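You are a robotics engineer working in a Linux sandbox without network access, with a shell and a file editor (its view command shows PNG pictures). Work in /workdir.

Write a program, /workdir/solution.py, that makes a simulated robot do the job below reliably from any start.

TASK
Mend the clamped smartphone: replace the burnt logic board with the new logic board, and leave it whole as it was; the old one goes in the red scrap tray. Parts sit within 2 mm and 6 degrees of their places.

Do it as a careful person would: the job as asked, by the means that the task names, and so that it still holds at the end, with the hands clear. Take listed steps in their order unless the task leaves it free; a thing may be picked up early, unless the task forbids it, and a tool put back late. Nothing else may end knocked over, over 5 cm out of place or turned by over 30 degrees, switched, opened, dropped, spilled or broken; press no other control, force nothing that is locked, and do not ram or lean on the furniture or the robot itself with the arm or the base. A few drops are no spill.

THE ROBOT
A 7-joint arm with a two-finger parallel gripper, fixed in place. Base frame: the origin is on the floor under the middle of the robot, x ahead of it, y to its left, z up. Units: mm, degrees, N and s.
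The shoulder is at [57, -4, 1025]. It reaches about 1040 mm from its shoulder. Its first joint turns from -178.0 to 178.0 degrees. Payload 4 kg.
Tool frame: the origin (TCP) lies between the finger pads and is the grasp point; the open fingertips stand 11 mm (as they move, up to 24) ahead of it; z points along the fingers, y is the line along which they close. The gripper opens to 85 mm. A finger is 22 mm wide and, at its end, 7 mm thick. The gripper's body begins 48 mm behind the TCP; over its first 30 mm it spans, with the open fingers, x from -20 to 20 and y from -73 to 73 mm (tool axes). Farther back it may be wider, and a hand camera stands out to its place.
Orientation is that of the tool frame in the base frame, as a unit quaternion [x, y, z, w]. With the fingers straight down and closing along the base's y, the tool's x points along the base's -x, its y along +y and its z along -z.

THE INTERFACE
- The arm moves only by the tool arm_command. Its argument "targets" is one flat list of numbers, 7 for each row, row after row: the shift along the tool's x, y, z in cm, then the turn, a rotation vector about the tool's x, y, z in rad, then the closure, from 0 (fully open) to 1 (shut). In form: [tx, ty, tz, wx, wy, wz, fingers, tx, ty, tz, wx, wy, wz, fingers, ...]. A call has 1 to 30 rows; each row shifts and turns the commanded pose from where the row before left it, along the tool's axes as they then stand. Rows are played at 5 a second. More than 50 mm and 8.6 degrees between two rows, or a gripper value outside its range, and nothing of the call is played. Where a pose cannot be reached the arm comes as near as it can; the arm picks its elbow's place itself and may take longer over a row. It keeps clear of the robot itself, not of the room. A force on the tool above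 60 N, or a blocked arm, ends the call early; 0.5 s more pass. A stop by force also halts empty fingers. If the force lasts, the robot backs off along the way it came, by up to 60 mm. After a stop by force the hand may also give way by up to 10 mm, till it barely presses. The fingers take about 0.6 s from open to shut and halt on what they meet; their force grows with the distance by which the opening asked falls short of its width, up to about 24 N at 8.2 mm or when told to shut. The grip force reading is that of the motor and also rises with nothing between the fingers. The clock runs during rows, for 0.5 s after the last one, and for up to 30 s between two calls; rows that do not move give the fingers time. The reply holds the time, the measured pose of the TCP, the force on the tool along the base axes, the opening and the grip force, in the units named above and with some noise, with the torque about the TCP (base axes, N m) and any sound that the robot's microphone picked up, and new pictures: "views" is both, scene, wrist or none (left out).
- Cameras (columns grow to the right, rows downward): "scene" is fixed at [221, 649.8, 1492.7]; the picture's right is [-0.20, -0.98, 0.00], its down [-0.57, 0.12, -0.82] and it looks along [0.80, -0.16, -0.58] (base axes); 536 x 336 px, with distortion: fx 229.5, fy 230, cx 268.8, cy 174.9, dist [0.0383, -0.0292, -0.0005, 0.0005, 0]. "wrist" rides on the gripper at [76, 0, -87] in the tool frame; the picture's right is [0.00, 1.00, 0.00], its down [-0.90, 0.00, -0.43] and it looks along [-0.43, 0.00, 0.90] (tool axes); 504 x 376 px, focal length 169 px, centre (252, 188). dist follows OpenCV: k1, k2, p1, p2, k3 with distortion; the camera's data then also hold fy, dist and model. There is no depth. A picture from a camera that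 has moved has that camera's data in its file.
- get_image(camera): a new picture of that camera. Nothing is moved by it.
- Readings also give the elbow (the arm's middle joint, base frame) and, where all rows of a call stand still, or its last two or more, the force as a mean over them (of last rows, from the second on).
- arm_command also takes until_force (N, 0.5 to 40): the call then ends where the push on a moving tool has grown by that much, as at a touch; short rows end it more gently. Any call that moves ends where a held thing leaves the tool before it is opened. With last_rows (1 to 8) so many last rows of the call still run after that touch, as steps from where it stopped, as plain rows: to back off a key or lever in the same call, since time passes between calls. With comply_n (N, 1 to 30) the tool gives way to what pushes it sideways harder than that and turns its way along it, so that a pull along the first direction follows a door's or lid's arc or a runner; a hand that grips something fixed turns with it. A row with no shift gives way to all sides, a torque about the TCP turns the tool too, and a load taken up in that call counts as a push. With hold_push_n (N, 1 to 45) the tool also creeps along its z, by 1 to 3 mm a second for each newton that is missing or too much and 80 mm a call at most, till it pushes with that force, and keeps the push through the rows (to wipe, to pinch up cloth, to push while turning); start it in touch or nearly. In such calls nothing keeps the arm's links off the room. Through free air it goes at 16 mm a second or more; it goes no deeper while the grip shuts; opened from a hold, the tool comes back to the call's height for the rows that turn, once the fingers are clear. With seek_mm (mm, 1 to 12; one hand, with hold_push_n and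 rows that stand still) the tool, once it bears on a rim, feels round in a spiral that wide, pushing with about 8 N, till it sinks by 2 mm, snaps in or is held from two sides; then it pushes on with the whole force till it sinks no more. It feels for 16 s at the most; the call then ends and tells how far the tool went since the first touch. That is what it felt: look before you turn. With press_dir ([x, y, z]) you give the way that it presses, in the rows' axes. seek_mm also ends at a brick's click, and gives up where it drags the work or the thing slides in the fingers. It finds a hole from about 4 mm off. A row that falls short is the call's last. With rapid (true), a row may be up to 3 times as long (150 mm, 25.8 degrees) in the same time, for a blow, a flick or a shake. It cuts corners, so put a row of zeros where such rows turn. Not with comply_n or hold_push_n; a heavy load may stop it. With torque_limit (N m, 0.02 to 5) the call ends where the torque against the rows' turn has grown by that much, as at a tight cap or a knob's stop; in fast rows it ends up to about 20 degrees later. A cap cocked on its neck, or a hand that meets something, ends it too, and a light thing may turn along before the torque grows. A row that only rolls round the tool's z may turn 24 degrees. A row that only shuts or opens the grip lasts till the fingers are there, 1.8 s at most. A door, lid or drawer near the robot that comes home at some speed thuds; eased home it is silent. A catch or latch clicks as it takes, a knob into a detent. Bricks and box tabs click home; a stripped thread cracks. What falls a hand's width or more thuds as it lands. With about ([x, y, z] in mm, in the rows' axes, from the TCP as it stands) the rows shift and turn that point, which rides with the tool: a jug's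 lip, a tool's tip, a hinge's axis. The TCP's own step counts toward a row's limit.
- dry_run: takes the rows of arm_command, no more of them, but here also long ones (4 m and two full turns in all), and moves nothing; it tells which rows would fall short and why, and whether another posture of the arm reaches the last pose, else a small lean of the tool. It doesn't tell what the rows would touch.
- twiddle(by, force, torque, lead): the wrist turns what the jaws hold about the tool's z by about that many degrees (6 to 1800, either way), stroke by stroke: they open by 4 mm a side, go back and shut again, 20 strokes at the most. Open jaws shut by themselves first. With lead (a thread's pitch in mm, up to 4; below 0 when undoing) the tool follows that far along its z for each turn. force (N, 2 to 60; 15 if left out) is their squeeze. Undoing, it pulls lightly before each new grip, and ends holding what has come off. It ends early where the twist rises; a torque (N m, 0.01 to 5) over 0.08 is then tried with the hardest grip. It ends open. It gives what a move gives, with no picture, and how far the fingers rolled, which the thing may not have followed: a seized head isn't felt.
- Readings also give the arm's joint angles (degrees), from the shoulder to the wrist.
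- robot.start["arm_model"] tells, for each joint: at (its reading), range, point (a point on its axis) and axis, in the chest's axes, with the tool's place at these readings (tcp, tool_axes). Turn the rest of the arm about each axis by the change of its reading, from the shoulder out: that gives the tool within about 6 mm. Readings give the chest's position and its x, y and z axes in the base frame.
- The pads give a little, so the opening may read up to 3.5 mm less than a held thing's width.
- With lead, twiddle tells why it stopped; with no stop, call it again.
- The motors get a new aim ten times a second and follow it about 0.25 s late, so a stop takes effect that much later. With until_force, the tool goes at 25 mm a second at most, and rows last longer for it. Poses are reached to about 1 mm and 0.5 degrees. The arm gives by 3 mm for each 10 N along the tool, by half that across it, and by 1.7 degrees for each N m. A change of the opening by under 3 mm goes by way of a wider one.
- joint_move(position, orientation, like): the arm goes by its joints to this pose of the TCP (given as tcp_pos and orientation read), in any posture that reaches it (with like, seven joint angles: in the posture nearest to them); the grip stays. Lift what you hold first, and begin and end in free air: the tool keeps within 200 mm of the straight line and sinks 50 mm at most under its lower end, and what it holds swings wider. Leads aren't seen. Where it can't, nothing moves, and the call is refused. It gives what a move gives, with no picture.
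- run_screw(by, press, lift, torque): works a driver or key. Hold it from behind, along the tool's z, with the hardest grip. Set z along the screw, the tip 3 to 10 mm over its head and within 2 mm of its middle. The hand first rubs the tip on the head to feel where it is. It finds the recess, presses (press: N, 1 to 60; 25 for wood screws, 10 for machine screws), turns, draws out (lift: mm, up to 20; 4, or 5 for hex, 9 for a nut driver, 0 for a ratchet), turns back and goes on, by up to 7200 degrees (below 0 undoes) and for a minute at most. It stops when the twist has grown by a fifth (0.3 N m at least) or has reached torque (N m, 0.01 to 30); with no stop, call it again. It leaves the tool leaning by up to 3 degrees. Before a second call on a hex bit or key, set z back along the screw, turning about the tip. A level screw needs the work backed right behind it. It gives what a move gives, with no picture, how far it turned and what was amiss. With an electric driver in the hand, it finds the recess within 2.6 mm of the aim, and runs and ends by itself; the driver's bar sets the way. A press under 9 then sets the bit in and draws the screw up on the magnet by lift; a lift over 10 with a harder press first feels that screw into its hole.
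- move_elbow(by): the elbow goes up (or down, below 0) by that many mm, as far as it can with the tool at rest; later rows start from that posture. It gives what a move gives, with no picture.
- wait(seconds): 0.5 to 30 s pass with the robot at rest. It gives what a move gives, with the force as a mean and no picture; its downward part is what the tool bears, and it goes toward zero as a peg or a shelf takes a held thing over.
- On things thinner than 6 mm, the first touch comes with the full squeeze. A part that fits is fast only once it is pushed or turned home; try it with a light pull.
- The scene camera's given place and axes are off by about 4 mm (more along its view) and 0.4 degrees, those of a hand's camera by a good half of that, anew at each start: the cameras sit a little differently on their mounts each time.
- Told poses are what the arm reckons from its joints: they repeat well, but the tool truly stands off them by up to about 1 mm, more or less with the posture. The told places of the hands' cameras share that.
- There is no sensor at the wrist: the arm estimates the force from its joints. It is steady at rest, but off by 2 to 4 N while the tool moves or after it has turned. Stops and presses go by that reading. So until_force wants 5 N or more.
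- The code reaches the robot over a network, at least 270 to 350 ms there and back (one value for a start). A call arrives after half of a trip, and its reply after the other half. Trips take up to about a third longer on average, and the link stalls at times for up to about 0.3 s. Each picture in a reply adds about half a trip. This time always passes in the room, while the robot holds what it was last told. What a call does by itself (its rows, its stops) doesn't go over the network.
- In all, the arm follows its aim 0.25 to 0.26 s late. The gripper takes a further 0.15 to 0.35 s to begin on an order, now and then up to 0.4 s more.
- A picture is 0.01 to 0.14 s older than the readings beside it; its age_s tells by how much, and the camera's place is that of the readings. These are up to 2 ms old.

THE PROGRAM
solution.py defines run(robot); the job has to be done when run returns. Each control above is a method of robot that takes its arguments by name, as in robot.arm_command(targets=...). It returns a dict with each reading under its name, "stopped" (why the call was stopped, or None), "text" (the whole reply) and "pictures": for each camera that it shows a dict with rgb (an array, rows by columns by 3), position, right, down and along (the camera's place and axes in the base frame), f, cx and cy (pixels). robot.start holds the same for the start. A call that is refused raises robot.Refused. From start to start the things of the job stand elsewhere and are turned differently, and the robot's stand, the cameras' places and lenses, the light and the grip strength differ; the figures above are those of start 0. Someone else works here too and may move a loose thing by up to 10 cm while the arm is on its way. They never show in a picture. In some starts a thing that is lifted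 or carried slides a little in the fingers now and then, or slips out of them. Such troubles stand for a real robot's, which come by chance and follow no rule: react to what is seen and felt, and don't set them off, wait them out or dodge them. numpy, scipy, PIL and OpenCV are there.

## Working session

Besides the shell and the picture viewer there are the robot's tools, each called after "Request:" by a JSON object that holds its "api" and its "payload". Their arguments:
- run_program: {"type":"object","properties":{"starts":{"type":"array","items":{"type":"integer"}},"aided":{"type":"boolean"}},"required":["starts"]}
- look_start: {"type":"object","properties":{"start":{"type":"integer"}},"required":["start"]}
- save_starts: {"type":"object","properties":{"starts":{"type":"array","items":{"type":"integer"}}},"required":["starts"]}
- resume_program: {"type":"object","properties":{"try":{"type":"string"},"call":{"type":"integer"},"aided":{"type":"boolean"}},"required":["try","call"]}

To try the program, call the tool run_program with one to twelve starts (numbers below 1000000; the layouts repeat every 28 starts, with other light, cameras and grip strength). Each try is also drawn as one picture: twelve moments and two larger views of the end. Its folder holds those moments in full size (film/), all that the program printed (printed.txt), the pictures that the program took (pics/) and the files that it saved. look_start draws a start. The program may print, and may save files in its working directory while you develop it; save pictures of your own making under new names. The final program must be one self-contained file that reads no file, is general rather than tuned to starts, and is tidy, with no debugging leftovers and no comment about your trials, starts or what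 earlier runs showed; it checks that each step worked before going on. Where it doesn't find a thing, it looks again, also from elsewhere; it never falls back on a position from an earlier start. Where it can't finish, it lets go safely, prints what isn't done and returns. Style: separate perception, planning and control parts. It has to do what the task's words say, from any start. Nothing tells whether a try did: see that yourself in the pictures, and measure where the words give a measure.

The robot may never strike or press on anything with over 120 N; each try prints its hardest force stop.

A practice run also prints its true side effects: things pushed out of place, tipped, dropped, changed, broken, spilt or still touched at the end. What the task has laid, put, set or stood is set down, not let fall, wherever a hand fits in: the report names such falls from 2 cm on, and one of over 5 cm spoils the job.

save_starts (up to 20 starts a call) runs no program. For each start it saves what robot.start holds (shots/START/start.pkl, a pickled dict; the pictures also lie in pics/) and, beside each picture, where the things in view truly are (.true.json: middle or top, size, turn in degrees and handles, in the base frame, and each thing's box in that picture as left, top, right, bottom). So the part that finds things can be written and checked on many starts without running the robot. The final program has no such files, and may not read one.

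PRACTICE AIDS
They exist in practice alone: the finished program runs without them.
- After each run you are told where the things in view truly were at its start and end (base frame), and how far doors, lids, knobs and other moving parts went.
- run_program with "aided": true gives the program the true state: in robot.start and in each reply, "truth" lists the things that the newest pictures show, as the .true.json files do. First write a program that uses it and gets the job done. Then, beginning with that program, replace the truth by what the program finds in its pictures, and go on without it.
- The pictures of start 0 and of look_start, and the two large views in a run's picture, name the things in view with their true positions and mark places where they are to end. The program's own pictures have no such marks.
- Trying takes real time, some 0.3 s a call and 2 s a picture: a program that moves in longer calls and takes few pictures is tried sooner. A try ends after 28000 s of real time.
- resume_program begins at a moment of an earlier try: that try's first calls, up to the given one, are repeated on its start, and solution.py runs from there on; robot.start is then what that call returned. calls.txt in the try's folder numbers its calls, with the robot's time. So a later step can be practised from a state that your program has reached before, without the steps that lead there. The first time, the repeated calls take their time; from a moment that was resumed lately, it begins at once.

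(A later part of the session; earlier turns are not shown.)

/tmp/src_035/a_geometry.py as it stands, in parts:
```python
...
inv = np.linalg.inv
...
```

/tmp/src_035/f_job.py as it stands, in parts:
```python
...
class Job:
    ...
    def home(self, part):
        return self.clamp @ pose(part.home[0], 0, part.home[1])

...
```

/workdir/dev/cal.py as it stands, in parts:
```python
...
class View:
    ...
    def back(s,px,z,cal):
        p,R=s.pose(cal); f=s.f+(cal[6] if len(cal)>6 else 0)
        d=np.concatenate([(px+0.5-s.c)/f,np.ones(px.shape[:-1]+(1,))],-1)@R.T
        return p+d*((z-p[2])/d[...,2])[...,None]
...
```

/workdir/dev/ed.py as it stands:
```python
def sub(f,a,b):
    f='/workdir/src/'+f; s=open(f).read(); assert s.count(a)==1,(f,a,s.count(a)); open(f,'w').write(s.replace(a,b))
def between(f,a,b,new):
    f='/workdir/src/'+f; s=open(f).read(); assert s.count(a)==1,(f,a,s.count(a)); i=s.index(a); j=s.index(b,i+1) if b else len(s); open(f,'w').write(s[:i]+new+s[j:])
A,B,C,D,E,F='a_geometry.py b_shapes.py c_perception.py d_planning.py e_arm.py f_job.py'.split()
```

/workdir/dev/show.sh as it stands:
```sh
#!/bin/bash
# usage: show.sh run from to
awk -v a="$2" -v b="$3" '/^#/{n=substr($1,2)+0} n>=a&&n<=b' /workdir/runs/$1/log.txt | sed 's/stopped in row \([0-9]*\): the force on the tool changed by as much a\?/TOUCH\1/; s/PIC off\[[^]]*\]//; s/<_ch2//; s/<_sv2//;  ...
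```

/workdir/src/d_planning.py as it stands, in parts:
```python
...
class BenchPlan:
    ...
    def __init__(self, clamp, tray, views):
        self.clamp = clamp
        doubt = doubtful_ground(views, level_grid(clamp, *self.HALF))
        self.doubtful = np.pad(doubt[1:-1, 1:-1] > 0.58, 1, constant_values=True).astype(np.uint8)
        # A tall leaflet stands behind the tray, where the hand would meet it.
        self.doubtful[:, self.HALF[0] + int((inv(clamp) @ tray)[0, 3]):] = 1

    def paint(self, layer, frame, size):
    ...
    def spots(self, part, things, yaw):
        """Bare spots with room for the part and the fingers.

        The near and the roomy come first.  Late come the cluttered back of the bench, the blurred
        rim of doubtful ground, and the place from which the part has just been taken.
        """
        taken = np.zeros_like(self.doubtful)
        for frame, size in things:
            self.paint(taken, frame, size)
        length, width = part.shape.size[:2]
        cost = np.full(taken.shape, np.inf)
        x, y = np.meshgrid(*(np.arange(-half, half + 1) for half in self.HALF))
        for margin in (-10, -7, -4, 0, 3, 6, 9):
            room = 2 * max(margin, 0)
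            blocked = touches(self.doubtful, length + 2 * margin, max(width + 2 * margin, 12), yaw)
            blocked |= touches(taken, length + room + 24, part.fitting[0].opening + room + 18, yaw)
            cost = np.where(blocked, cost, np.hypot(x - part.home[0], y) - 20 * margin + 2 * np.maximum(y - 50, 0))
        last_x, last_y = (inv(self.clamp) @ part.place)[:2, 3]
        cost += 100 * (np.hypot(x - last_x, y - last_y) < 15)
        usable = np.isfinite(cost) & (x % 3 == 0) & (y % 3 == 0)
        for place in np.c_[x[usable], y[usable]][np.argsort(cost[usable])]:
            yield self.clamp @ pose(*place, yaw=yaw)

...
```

View /workdir/runs/035_start41/film.png

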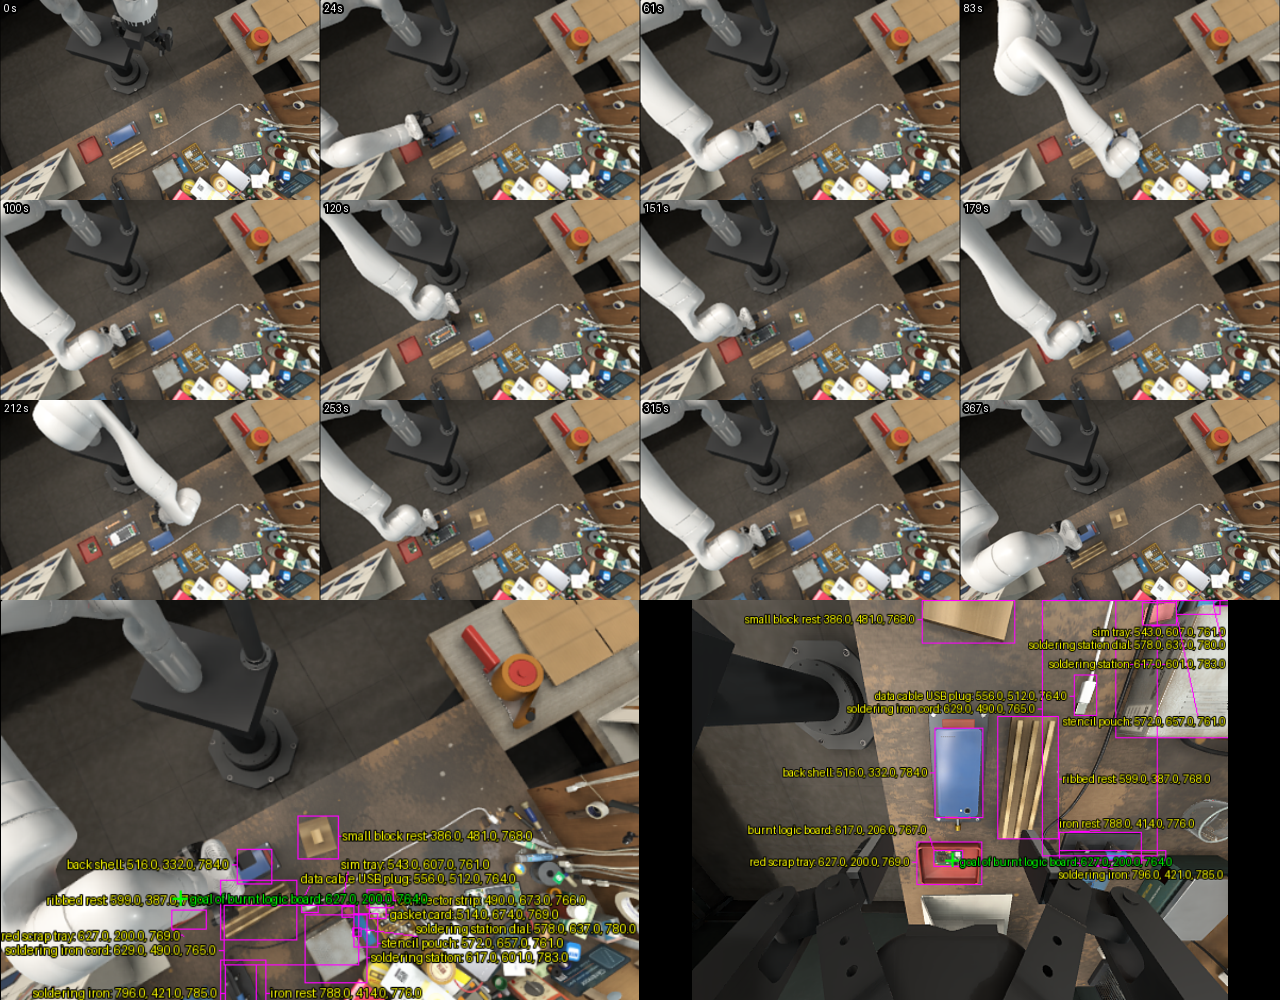

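```bash
cd /workdir && n=$(grep -n "install<" runs/035_start40/log.txt | tail -12 | head -1 | sed 's/.*#\([0-9]*\) .*/\1/'); W=190 dev/show.sh 035_start40 222 260 | grep -v settled
```

```text
#222 t425.7 home_in<install tip[-0.7 -0.1] low29.8 y-180 p0.4 w58.1 F[-1 1 0] 
#223 t426.7 home_in<install tip[-1 -0.2] low31.2 y-180 p0.4 w58.1 F[-1 0 -1] 
#224 t429.8 feel_down<push_home tip[-0.8 -0.1] low23.5 y-180 p0.3 w58.1 F[0 1 2] TOUCH12 
#225 t431.4 feel_down<push_home tip[-0.9 0 ] low23.4 y-180 p-0.1 w58.1 F[-2 0 7] 
#226 t433.1 push_home<install tip[-0.7 0.5] low23.0 y-180 p-0.1 w58.1 F[-1 -1 10] 
#227 t434.7 ease<push_home tip[-0.9 -0.2] low23.3 y-180 p0.1 w58.1 F[0 1 3] TRUE[-1.7 -0.5 2.8] 1 tilt1/0
 fit shell follow<check_hold n1 [-0.6 -0.3 22 0 0 0.4] d[-0.1 -0.1 0 0 0 0.2] e0.91 c1.00 s0.98
 in hand vs nominal [0.3 0 0.2 0.3 -0.2 -0.1]
#228 t436.2 install<transfer tip[-0.7 -0.1] low30.5 y-180 p0.3 w58.1 F[0 0 0] TRUE[-1.9 -0.5 2.6] 1 tilt0/0
 fit shell follow<check_hold n1 [-0.2 -0.2 29.3 0.4 0.1 0.2] d[0.2 -0.1 0.1 0 0 0.1] e0.96 c1.00 s0.98
 in hand vs nominal [0.3 0 0.2 0.3 -0.2 -0.1]
#229 t437.4 home_in<install tip[-0.8 -0.1] low30.5 y-180 p0.3 w58.1 F[0 0 0] 
#230 t440.3 feel_down<push_home tip[-0.6 0.2] low23.4 y-180 p0.1 w58.1 F[1 0 2] TOUCH11 
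#231 t441.9 feel_down<push_home tip[-0.5 0.3] low23.1 y-180 p-0.1 w58.1 F[0 -1 6] 
#232 t443.5 push_home<install tip[-0.5 0.6] low22.9 y-180 p-0.2 w58.1 F[-1 -1 10] 
#233 t445.1 ease<push_home tip[-0.5 -0.2] low23.2 y-180 p0.1 w58.1 F[0 1 4] TRUE[-2.1 -0.5 2.9] 1 tilt0/0
 fit shell follow<check_hold n1 [-0.1 -0.3 22 0.3 -0.2 0.5] d[0.1 -0.2 0.1 0 -0.1 0.1] e0.92 c1.00 s0.95
 in hand vs nominal [0.3 0 0.2 0.3 -0.2 -0.1]
#234 t446.7 install<transfer tip[-1.7 -0.7] low30.2 y-180 p0.2 w58.1 F[0 0 0] TRUE[-1.6 -0.7 2.9] 1 tilt1/0
 fit shell follow<check_hold n1 [-1.4 -0.9 29 0.2 -0.1 0.4] d[0 -0.1 0.1 0 -0.1 0.1] e0.96 c1.00 s0.95
 in hand vs nominal [0.3 0 0.2 0.3 -0.2 -0.1]
#235 t447.8 home_in<install tip[-1.7 -0.4] low30.5 y-180 p0.2 w58.1 F[0 0 0] 
#236 t448.8 home_in<install tip[-1.8 -0.5] low30.4 y-180 p0.2 w58.1 F[0 0 0] 
#237 t450.0 home_in<install tip[-1.5 -0.4] low30.4 y180 p0.2 w58.1 F[1 0 0] 
#238 t451.0 home_in<install tip[-1.7 -0.5] low30.9 y-180 p0.2 w58.1 F[1 1 1] 
#239 t454.1 feel_down<push_home tip[-1.6 0.3] low23.4 y-180 p0.2 w58.1 F[2 -1 3] TOUCH11 
#240 t455.7 feel_down<push_home tip[-1.5 0.4] low23.2 y-180 p-0.1 w58.1 F[1 -1 6] 
#241 t457.3 push_home<install tip[-1.5 0.5] low23.1 y-180 p-0.2 w58.1 F[1 -1 9] 
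#242 t458.9 ease<push_home tip[-1.5 -0.1] low23.3 y-180 p0.1 w58.1 F[1 -1 1] TRUE[-1.1 -0.6 2.8] 1 tilt1/0
 fit shell follow<check_hold n1 [-1.3 -0.3 22.1 0.1 -0.2 0.3] d[0 -0.2 0.1 0 -0.1 0 ] e0.91 c1.00 s0.97
 in hand vs nominal [0.3 0 0.2 0.3 -0.2 -0.1]
#243 t460.4 install<transfer tip[-0.3 -0.6] low30.5 y180 p0.1 w58.1 F[1 0 -2] TRUE[-0.9 -0.1 2.6] 0 tilt1/0
 fit shell follow<check_hold n1 [0 -0.7 29.3 0 -0.1 -0.2] d[0.1 0 0 0 -0.1 0 ] e0.97 c1.00 s0.98
 in hand vs nominal [0.3 0 0.2 0.3 -0.2 -0.1]
#244 t461.6 home_in<install tip[-0.4 -0.7] low30.1 y180 p0.1 w58.1 F[1 0 -1] 
#245 t462.6 home_in<install tip[-0.4 -0.7] low30.2 y180 p0.1 w58.1 F[1 0 -1] 
#246 t463.6 home_in<install tip[-0.2 0.6] low31.2 y-180 p0.2 w58.1 F[0 -1 -2] 
#247 t464.6 home_in<install tip[0.2 -0.5] low31.5 y180 p0.1 w58.1 F[0 -1 -2] 
#248 t468.2 feel_down<push_home tip[-0.7 -1 ] low19.5 y180 p0.2 w58.1 F[-2 2 -2] TOUCH14 ['heard: snap']
#249 t469.8 feel_down<push_home tip[-0.8 -0.9] low19.4 y180 p0.3 w58.1 F[-6 0 5] 
#250 t471.0 ease<let_go tip[-0.8 -1 ] low19.3 y180 p0.2 w58.1 F[-3 2 -1] 
#251 t473.4 set_opening<let_go tip[-0.8 -1 ] low20.9 y180 p0.2 w65.1 F[-1 0 1] 
#252 t474.9 let_go<install tip[0.4 -0.1] low29.9 y180 p0.2 w65.1 F[-1 2 0] 
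#253 t476.2 let_go<install tip[0.7 0.1] low43.8 y180 p0.2 w65.1 F[-2 0 1] 
 fit shell let_go<install n1 [-0.7 -0.1 19.6 0 0 0.2] d[-0.2 0.8 0 0 0 0.4] e0.68 c1.00 s1.00
*** done: fit the back shell
#254 t478.4 withdraw<run tip[0.7 0.8] low153.4 y180 p0.2 w65.1 F[0 1 0] 
#255 t480.6 set_opening<withdraw tip[0.3 0.8] low160.2 y180 p0.2 w85.0 F[0 1 1] 
```

```bash
cd /workdir && W=190 dev/show.sh 035_start45 100 136 | grep -v settled | grep -v "fit board follow"
```

```text
#100 t211.8 sight<transfer tip[-191 3.1] low45.4 y168 p14.8 w55.9 F[-1 1 -1] 
#101 t213.0 sight<transfer tip[-190.2 3.4] low36.6 y168 p14.8 w55.9 F[-1 0 -1] 
 fit board sight<transfer n1 [-186.6 1.5 15.9 0 0 -12.4] d[0.1 0.1 0 0 0 -0.2] e0.81 c0.94 s1.00
#102 t214.5 home_in<reach_for tip[-189.9 2.6] low21.5 y167 p14.8 w55.9 F[0 1 1] 
#103 t215.6 home_in<reach_for tip[-190 2.8] low22.5 y167 p14.8 w55.9 F[0 1 1] 
#104 t216.6 home_in<reach_for tip[-189.9 2.8] low22.4 y167 p15.0 w55.9 F[-1 1 0] 
#105 t217.6 home_in<reach_for tip[-189.9 2.8] low22.3 y168 p15.0 w55.9 F[-1 1 0] 
#106 t219.7 feel_down<reach_for tip[-189.1 2.2] low15.7 y168 p15.0 w55.9 F[0 0 0] 
#107 t220.7 home_in<reach_for tip[-189.1 2.2] low15.9 y168 p15.0 w55.9 F[0 1 0] 
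#108 t222.1 home_in<reach_for tip[-189.4 1.9] low16.6 y168 p15.2 w55.9 F[0 0 -1] 
#109 t223.2 home_in<reach_for tip[-191.1 2.3] low16.4 y168 p15.1 w55.9 F[0 0 -1] 
#110 t224.3 home_in<reach_for tip[-189.4 2.9] low16.2 y168 p15.1 w55.9 F[0 0 -1] 
#111 t226.4 set_opening<pick tip[-189.8 2.8] low15.4 y168 p15.1 w50.8 F[0 0 0] 
 fit board pick<transfer n1 [-186.7 2 15.9 0 0 -12.8] d[-0.2 0.5 0 0 0 -0.3] e0.88 c0.78 s0.83
#112 t228.5 pick<transfer tip[-189.9 2.7] low23.9 y168 p15.1 w50.8 F[0 0 0] 
#113 t229.8 rise<pick tip[-189.6 2.6] low34.6 y168 p15.2 w50.8 F[0 0 0] 
#114 t231.0 carry<pick tip[-189.1 3.3] low34.4 y167 p15.1 w50.8 F[-1 -1 0] TRUE[0.3 0.1 1.7] 1 tilt1/0
 in hand vs nominal [-0.5 -0.1 0.1 -0.1 -0.1 -0.4]
#115 t235.7 carry<install tip[37.2 0.4] low33.1 y-178 p15.3 w50.8 F[0 0 1] TRUE[0.9 0.1 1 ] 1 tilt1/0
 in hand vs nominal [-0.1 -0.3 0.1 -0.1 -0.1 -0.3]
#116 t237.3 install<transfer tip[36.3 0.8] low25.6 y-178 p15.3 w50.8 F[0 0 0] TRUE[-0.1 -0.1 1.5] 1 tilt1/0
 in hand vs nominal [-0.1 -0.3 0.1 -0.1 -0.1 -0.3]
#117 t238.6 home_in<install tip[36.3 0.8] low25.9 y-178 p15.3 w50.8 F[0 0 0] 
#118 t239.6 home_in<install tip[37.5 0.2] low25.4 y-178 p15.3 w50.8 F[0 0 0] 
#119 t240.7 home_in<install tip[36.9 1 ] low26.1 y-178 p14.7 w50.8 F[0 0 0] 
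#120 t241.8 home_in<install tip[36.6 -0.1] low25.4 y-178 p14.7 w50.8 F[0 0 0] 
#121 t243.8 feel_down<push_home tip[35.6 0 ] low23.0 y-178 p14.8 w50.8 F[-1 1 1] TOUCH6 
#122 t245.4 feel_down<push_home tip[35.7 0.1] low22.9 y-178 p14.9 w50.8 F[-4 0 6] 
#123 t246.9 ease<push_home tip[36 0.2] low22.1 y-178 p14.9 w50.8 F[-4 0 0] TRUE[-0.5 -0.2 2.1] 0 tilt2/0
 in hand vs nominal [-0.1 -0.3 0.1 -0.1 -0.1 -0.3]
#124 t248.3 install<transfer tip[37.8 1 ] low25.5 y-177 p15.2 w50.8 F[-1 1 0] TRUE[-0.1 -0.3 1.6] 1 tilt2/0
 in hand vs nominal [-0.1 -0.3 0.1 -0.1 -0.1 -0.3]
#125 t249.5 home_in<install tip[37.7 1 ] low25.9 y-177 p15.2 w50.8 F[-1 0 0] 
#126 t250.6 home_in<install tip[37.4 0.2] low25.9 y-177 p15.2 w50.8 F[-1 1 0] 
#127 t251.7 home_in<install tip[37.4 0.2] low25.9 y-178 p15.2 w50.8 F[-1 2 0] 
#128 t252.7 home_in<install tip[36.4 0.6] low25.6 y-178 p15.2 w50.8 F[0 1 0] 
#129 t254.8 feel_down<push_home tip[36 -0.1] low22.7 y-178 p15.3 w50.8 F[-2 -1 0] TOUCH6 
#130 t256.4 feel_down<push_home tip[36 0] low21.6 y-178 p15.3 w50.8 F[-2 -2 2] 
#131 t257.7 ease<push_home tip[36 0] low21.7 y-178 p15.3 w50.8 F[-2 -2 1] TRUE[-0.5 0 1.4] 0 tilt2/0
 in hand vs nominal [-0.1 -0.3 0.1 -0.1 -0.1 -0.3]
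#132 t259.1 install<transfer tip[37 2] low26.6 y-178 p15.0 w50.8 F[0 0 1] TRUE[0 -0.6 1.6] 1 tilt2/0
 in hand vs nominal [-0.1 -0.3 0.1 -0.1 -0.1 -0.3]
#133 t260.4 home_in<install tip[36.8 1.7] low26.6 y-178 p15.0 w50.8 F[0 -1 1] 
#134 t261.4 home_in<install tip[36.5 0.9] low26.6 y-178 p15.0 w50.8 F[0 0 1] 
#135 t262.5 home_in<install tip[36.4 1 ] low26.4 y-178 p15.0 w50.8 F[0 0 1] 
#136 t263.6 home_in<install tip[35.5 -0.1] low25.7 y-178 p14.8 w50.8 F[1 0 1] 
```

```bash
cd /workdir && W=170 dev/show.sh 035_start39 72 128 | grep -v "settled\|home_in" | cut -c1-150
```

```text
#72 t152.7 carry<pick tip[33.9 0.3] low33.8 y180 p-12.0 w12.0 F[1 0 -1] TRUE[-1.1 0.1 0.6] -0 tilt0/0
 fit nector follow<check_hold n1 [-11.1 0.3 33.6 0 -0.2 0 ] d[-0.4 -0.1 -0.1 0 -0.1 0 ] e0.88 c0.74 s1.00
 in hand vs nominal [-0.4 0 -0.3 0 -0.1 0 ]
#73 t155.7 carry<park tip[103 -60.5] low33.4 y180 p-12.1 w8.1 F[1 0 0] stopped in row 9: the held thing left the tool; the commande TRUE[-35.2 -5.6 -3
#74 t157.2 carry<park tip[102.2 -60.6] low33.7 y180 p-12.0 w8.1 F[-1 0 1] 
*** ribbon connector: it slipped out of the fingers
#75 t158.4 rise<recover tip[102.2 -60.6] low56.0 y180 p-12.0 w8.1 F[0 1 -1] 
#76 t159.6 rise<look_around tip[101.7 -60.8] low69.5 y180 p-12.0 w8.1 F[-1 0 0] 
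#77 t163.6 look_from<look_around tip[48.4 -163.3] low82.7 y86 p15.0 w85.2 F[-1 2 -1] J[43 29 3 110 -5 26 4] r-0 b26 
#78 t173.7 look_from<look_around tip[21.9 -58.3] low81.2 y176 p0.1 w85.2 F[0 -1 1] J[34 51 -20 67 17 65 76] r87 b64 
#79 t183.4 look_from<look_around tip[59.3 -147.8] low92.7 y85 p0.3 w85.2 F[-2 0 0] J[40 38 2 88 -1 54 2] r1 b54 
#80 t190.9 look_from<look_around tip[-44.3 -199.3] low138.3 y85 p20.0 w85.2 F[-2 1 -1] J[60 18 6 117 6 26 -19] r-12 b26 
 found ribbon connector DOWN [23.7 -67.5 1.1 6.4 22.5 144 ] truth [23.3 -66.1 3.7] yaw-35 tilt161
 grip ribbon connector DOWN [23.7 -67.5 1.1 6.4 22.5 144 ] (-36.5, 1.5, -12, 0) overlap 1.9
#81 t195.9 sight<transfer tip[49.7 -77.9] low46.4 y-38 p-11.2 w18.9 F[-1 0 0] J[41 59 24 58 -36 84 -97] r-124 b78
#82 t197.4 sight<transfer tip[49.4 -78.3] low23.2 y-38 p-11.3 w18.9 F[1 1 2] J[42 60 25 59 -38 81 -95] r-123 b75 
 fit nector sight<transfer n1 [23 -67.2 1.2 6.4 22.5 144.1] d[0.7 0.1 0 0 0 0.1] e0.88 c0.55 s1.00
#87 t203.7 feel_down<reach_for tip[47.8 -82.3] low4.3 y-38 p-10.7 w18.5 F[1 0 5] J[42 61 24 60 -38 79 -95] r-124 b73
#92 t210.1 set_opening<pick tip[46.8 -82.3] low2.6 y-38 p-11.1 w7.2 F[2 -1 4] J[42 61 24 61 -38 78 -94] r-124 b72 
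#93 t212.2 set_opening<pick tip[46.4 -82.2] low2.9 y-38 p-11.1 w19.6 F[1 0 4] J[42 61 24 61 -38 78 -94] r-124 b72
*** ribbon connector: the fingers closed to 7.2 mm
#94 t214.0 rise<recover tip[47.3 -82.4] low53.6 y-38 p-11.0 w19.2 F[3 0 -1] J[42 58 25 59 -37 84 -97] r-124 b78
 grip ribbon connector DOWN [23 -67.2 1.2 6.4 22.5 144.1] (-36.5, 1.5, -12, 0) overlap 1.9
#95 t215.7 sight<transfer tip[50 -77.1] low20.3 y-38 p-11.1 w19.2 F[1 -1 1] J[41 61 24 58 -37 81 -96] r-124 b75 
 fit nector sight<transfer n1 [23.2 -71.8 2.4 4.9 22.2 137.5] d[-2.7 3.9 0 0 0 -6.7] e0.66 c0.88 s0.91
#96 t217.5 rise<look_around tip[50.2 -76.6] low70.5 y-38 p-11.0 w19.2 F[1 0 0] J[41 57 24 56 -36 86 -98] r-123 b81
#97 t222.5 look_from<look_around tip[20.2 -168.6] low80.8 y89 p15.2 w85.2 F[0 1 1] J[43 29 -1 111 1 25 -1] r-0 b25 
#98 t231.7 look_from<look_around tip[-11.4 -65.9] low79.3 y179 p0.1 w85.2 F[1 -1 2] J[35 51 -26 69 22 65 72] r86 b62 
#99 t241.6 look_from<look_around tip[30.4 -153 ] low90.4 y89 p0.2 w85.2 F[2 1 -1] J[41 37 -3 90 2 53 0] r1 b53 
#100 t249.0 look_from<look_around tip[-71.3 -209.8] low136.8 y89 p19.9 w85.2 F[1 0 0] J[60 18 2 118 10 26 -23] r-12 b25 
 found ribbon connector DOWN [20.9 -70.3 -1.3 -0.7 -2.3 138.2] truth [20.5 -70.3 1.7] yaw-42 tilt180
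 grip ribbon connector DOWN [20.9 -70.3 -1.3 -0.7 -2.3 138.2] (-36.5, 1.5, -12, 0) overlap 0.3
#101 t254.3 sight<transfer tip[41.6 -90.2] low44.0 y-42 p-12.1 w19.2 F[1 -1 2] J[50 43 22 90 -34 47 -98] r-128 b41
#102 t255.9 sight<transfer tip[41.3 -89.9] low19.4 y-41 p-12.1 w19.2 F[1 -1 -1] J[50 45 22 90 -37 44 -95] r-128 b38 
 fit nector sight<transfer n1 [19.7 -69.3 -1.3 -0.7 -2.3 137.9] d[1.5 0.1 0 0 0 -0.4] e0.78 c0.56 s1.00
#107 t262.1 feel_down<reach_for tip[41.1 -89.1] low0.3 y-42 p-12.2 w19.2 F[0 -1 2] J[49 47 21 91 -38 42 -94] r-128 b35
#108 t264.4 set_opening<pick tip[40.5 -89.3] low0.2 y-42 p-12.0 w12.0 F[-1 0 3] J[50 47 21 92 -38 41 -94] r-128 b35 
 fit nector pick<transfer n1 [19.2 -68.9 -1.3 -0.7 -2.3 137.3] d[0.7 0 0 0 0 -0.5] e0.86 c0.45 s0.41
#109 t266.6 pick<transfer tip[41.2 -89.6] low9.4 y-42 p-12.0 w12.0 F[-1 -2 -2] J[50 46 22 91 -38 42 -94] r-128 b36
#110 t267.9 rise<pick tip[40.5 -89.1] low33.5 y-42 p-12.0 w12.0 F[1 0 -1] J[51 44 23 90 -36 45 -96] r-128 b39
#111 t269.2 carry<pick tip[40.6 -89.4] low35.1 y-42 p-11.9 w12.0 F[-1 0 0] J[50 44 23 89 -36 48 -97] r-129 b42 TRUE[-1.9 0 1.7] 179 tilt178/0
 fit nector follow<check_hold n1 [19.4 -69.2 33.2 -0.5 -0.1 137.4] d[-0.3 -0.2 -0.3 0 0.3 -0.1] e0.90 c-0.02 s0.45
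 in hand vs nominal [0.8 -0.7 -0.1 0.3 -0.1 -0.4]
#112 t276.5 carry<park tip[36.7 -82.6] low35.7 y106 p-12.0 w12.0 F[0 0 0] J[43 58 -4 56 7 78 14] r19 b78
#113 t280.6 carry<park tip[35.8 -69.3] low35.1 y-180 p-12.1 w12.0 F[-1 -2 -1] TRUE[-1.8 0.2 -0.4] 179 tilt177/0
 fit nector follow<check_hold n1 [65.2 -70.2 33.7 -0.1 -0.4 -0.7] d[-0.2 -0.4 0.2 0 -0.3 -0.4] e0.82 c0.16 s0.54
 in hand vs nominal [0.8 -0.7 -0.1 0.3 -0.1 -0.4]
#114 t284.3 feel_down<lower_onto tip[35.9 -69 ] low6.9 y-180 p-12.1 w12.0 F[0 -1 0] 
#115 t287.3 feel_down<lower_onto tip[36 -69] low0.7 y-180 p-12.1 w12.0 F[-1 -1 1] TOUCH10 
#116 t288.9 feel_down<lower_onto tip[36 -68.7] low0.6 y-180 p-12.0 w12.0 F[-2 0 4] 
#117 t290.2 ease<let_go tip[36.4 -69.1] low0.7 y-180 p-12.1 w12.0 F[0 0 1] 
#118 t292.2 set_opening<let_go tip[36.3 -69.3] low0.9 y-180 p-12.1 w18.9 F[0 0 0] 
#119 t293.7 let_go<park tip[36.5 -69.7] low8.5 y-180 p-12.1 w18.9 F[-1 0 -1] 
#120 t295.2 let_go<park tip[36.3 -69.6] low22.6 y-180 p-12.1 w18.9 F[-1 0 -2] 
 fit nector let_go<park n1 [65.1 -69.8 0 0 0 -1.6] d[-0.5 -0.4 0 0 0 -1.4] e0.82 c0.76 s1.00
*** done: take the ribbon connector off
 grip burnt logic board [39.5 0 19.5 0 0 0 ] (-5, -0.4, -15, 0.0) overlap 0.4
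#121 t296.6 rise<sight tip[36.2 -69.2] low45.3 y-180 p-12.1 w18.9 F[0 0 -1] 
#122 t298.0 sight<transfer tip[42.3 -1.3] low45.2 y-180 p-15.0 w56.0 F[-2 1 -1] 
#123 t299.2 sight<transfer tip[41.8 -0.5] low40.2 y-180 p-14.9 w56.0 F[-1 -1 1] 
 fit board sight<transfer n1 [40.2 0.6 19.5 0 0 -0.2] d[0.7 0.6 0 0 0 -0.2] e0.94 c0.90 s1.00
#128 t307.1 feel_down<reach_for tip[42.4 0.7] low19.2 y180 p-15.0 w56.0 F[0 0 3] TOUCH12 
```

```bash
cd /workdir && cat > /tmp/e.py <<'E'
exec(open('/workdir/dev/ed.py').read())
sub(D,'''        # A tall leaflet stands behind the tray, where the hand would meet it.
        self.doubtful[:, self.HALF[0] + int((inv(clamp) @ tray)[0, 3]):] = 1
''','''        # A tall leaflet stands beyond the tray, and cables too thin to show in relief run along the back.
        self.doubtful[:, self.HALF[0] + int((inv(clamp) @ tray)[0, 3]):] = 1
        self.doubtful[self.HALF[1] + 120:] = 1
''')
E
python3 /tmp/e.py && cat dev/plans.py
```

```text
exec(open('/workdir/dev/data.py').read())
def mkjob(run):
    V,C=logviews(run); L=lines(run)
    views=[v for n,v in V.items() if 'look_from<survey' in L[n]]
    if len(views)<8: return None
    T={t['name']:t for v in views for t in v.truth or []}
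    job=Job.__new__(Job); st=int(run.split('start')[1])
    job.space=Workspace(pickle.load(open(f'/workdir/shots/{st}/start.pkl','rb'))); job.parts=job.shell,job.guard,job.ribbon,job.burnt,job.new=phone_parts()
    job.clamp=C; job.views=views
    for p in job.parts[:4]: p.place=job.home(p)
    job.tray=job.spot_in(views,TRAY,0,90); job.new.place=job.spot_in(views,BOARD,16,180); job.block=job.spot_in(views,BLOCK,0,90,job.new.place,60,needed=False)
    job.plan=BenchPlan(C,job.tray,views); job.T=T
    return job
def planpic(job):
    im=np.dstack([job.plan.doubtful*120]*3).astype(np.uint8); L=np.zeros_like(job.plan.doubtful)
    for f,sz in job.footprints(None): job.plan.paint(L,f,sz)
    im[...,0]+=L*120
    return im[::-1]
SC=float(os.environ.get("SC",0.42))
if __name__=='__main__':
    ims=[]
    for run in runs(*sys.argv[1:]):
        job=mkjob(run)
        if job is None: continue
        out=[]
        for p in job.parts[:3]:
            p.held_by=p.fitting[0]
            try: p.place=job.plan.free_spot(p,job.footprints(p),job.solids(p),job.space); out.append((inv(job.clamp)@p.place)[:2,3].round().astype(int).tolist())
            except GiveUp: out.append(None)
        print(run,job.block is not None,out,flush=True)
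        im=cv2.resize(planpic(job),None,fx=SC,fy=SC,interpolation=cv2.INTER_AREA); cv2.putText(im,run,(3,12),0,0.4,(255,255,0)); ims.append(np.pad(im,((0,3),(0,3),(0,0))))
    mont(ims,int(1300/761/SC))
```

```bash
cd /workdir && sed -i "s#shots/{st}/start.pkl#shots/{st if st<40 else 0}/start.pkl#" dev/plans.py && time python3 dev/plans.py 034 035
```

```text
034_start18 True [[-39, -87], [-252, -87], [-135, 72]]
034_start25 True [[-51, -87], [90, -84], [-258, -93]]
034_start27 True [[-42, -87], [63, -87], [-240, -102]]
034_start28 True [[-261, -69], [-63, -87], [18, -72]]
034_start29 True [[-180, -48], [-3, -87], [-81, -102]]
034_start30 True [[-180, -48], [3, -87], [-75, -102]]
034_start31 True [[-180, -36], [-63, -87], [18, -72]]
034_start32 True [[-51, -87], [-132, 87], [-177, -81]]
034_start33 True [[-180, -51], [-57, -87], [24, -72]]
034_start34 True [[-180, -48], [-57, -87], [24, -72]]
034_start35 True [[-48, -87], [45, -84], [-270, -93]]
035_start35 True [[-42, -87], [-294, -33], [81, -96]]
035_start36 True [[-180, -48], [-60, -87], [21, -72]]
035_start37 True [[-180, -36], [-63, -87], [18, -72]]
035_start38 True [[-180, -39], [-63, -87], [18, -72]]
035_start39 True [[-273, -78], [-12, -84], [66, -69]]
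035_start40 True [[-54, -87], [39, -84], [-180, -63]]
035_start41 True [[-276, -81], [-60, -87], [21, -72]]
035_start42 True [[-180, -42], [-30, -87], [51, -72]]
035_start43 True [[-180, -48], [-63, -87], [18, -72]]
035_start44 True [[-180, -36], [-63, -87], [18, -72]]
035_start45 True [[-69, -87], [-249, -87], [57, -72]]
035_start46 True [[-48, -87], [72, -84], [-135, 72]]
real	4m20.771s
user	4m10.974s
sys	0m7.729s
```

View /tmp/m1.png

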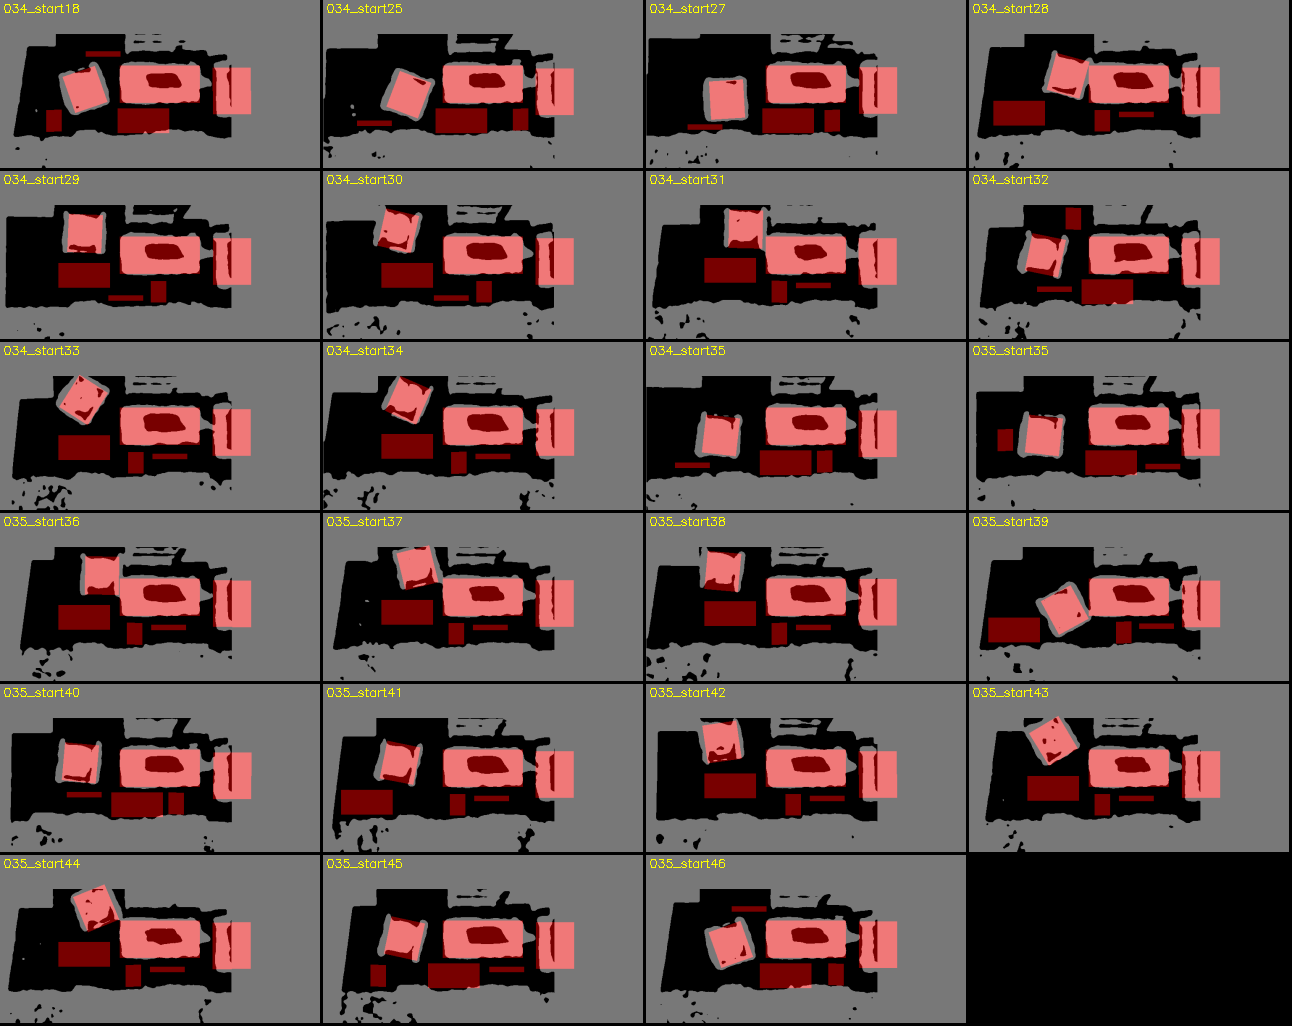

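```bash
cd /workdir && cat > /tmp/e.py <<'E'
exec(open('/workdir/dev/ed.py').read())
sub(D,'''np.hypot(x - part.home[0], y) - 20 * margin + 2 * np.maximum(y - 50, 0))''','''np.hypot(x - part.home[0], y) - 20 * margin + outlying)''')
sub(D,'''        for margin in (-10, -7,''','''        outlying = np.maximum(abs(y) - 60, 0) ** 2 / 10
        for margin in (-10, -7,''')
sub(D,'''Late come the cluttered back of the bench, the blurred
        rim of doubtful ground, and the place from which the part has just been taken.''','''Late come the front edge and the back of the bench, the
        blurred rim of doubtful ground, and the place from which the part has just been taken.''')
E
python3 /tmp/e.py && time python3 dev/plans.py 034 035_start39 035_start4[056]
```

```text
034_start18 True [[-39, -87], [-261, -57], [-135, 72]]
034_start25 True [[-51, -87], [-273, -21], [69, -66]]
034_start27 True [[-42, -87], [63, -87], [135, -90]]
034_start28 True [[-261, -69], [-237, 9], [-12, -72]]
034_start29 True [[-180, -48], [-3, -87], [69, -63]]
034_start30 True [[-180, -48], [3, -87], [-306, -36]]
034_start31 True [[-180, -36], [-225, 42], [-12, -72]]
034_start32 True [[-51, -87], [-132, 87], [-177, -81]]
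034_start33 True [[-180, -51], [-279, 27], [-12, -72]]
034_start34 True [[-180, -48], [-273, 30], [-12, -72]]
034_start35 True [[-48, -87], [45, -84], [-318, -42]]
035_start39 True [[-279, -69], [-12, -84], [66, -69]]
035_start40 True [[-54, -87], [-279, -24], [-180, -63]]
035_start45 True [[-69, -87], [-279, -36], [57, -72]]
035_start46 True [[-48, -87], [-261, -60], [-135, 72]]
real	2m48.500s
user	2m41.418s
sys	0m4.934s
```

```bash
cd /workdir && grep -n "outlying" src/d_planning.py && dev/build.sh dev/log.py && python3 -c "import solution"; rm -f log.txt
```

```text
201:        outlying = np.maximum(abs(y) - 60, 0) ** 2 / 10
206:            cost = np.where(blocked, cost, np.hypot(x - part.home[0], y) - 20 * margin + outlying)
```

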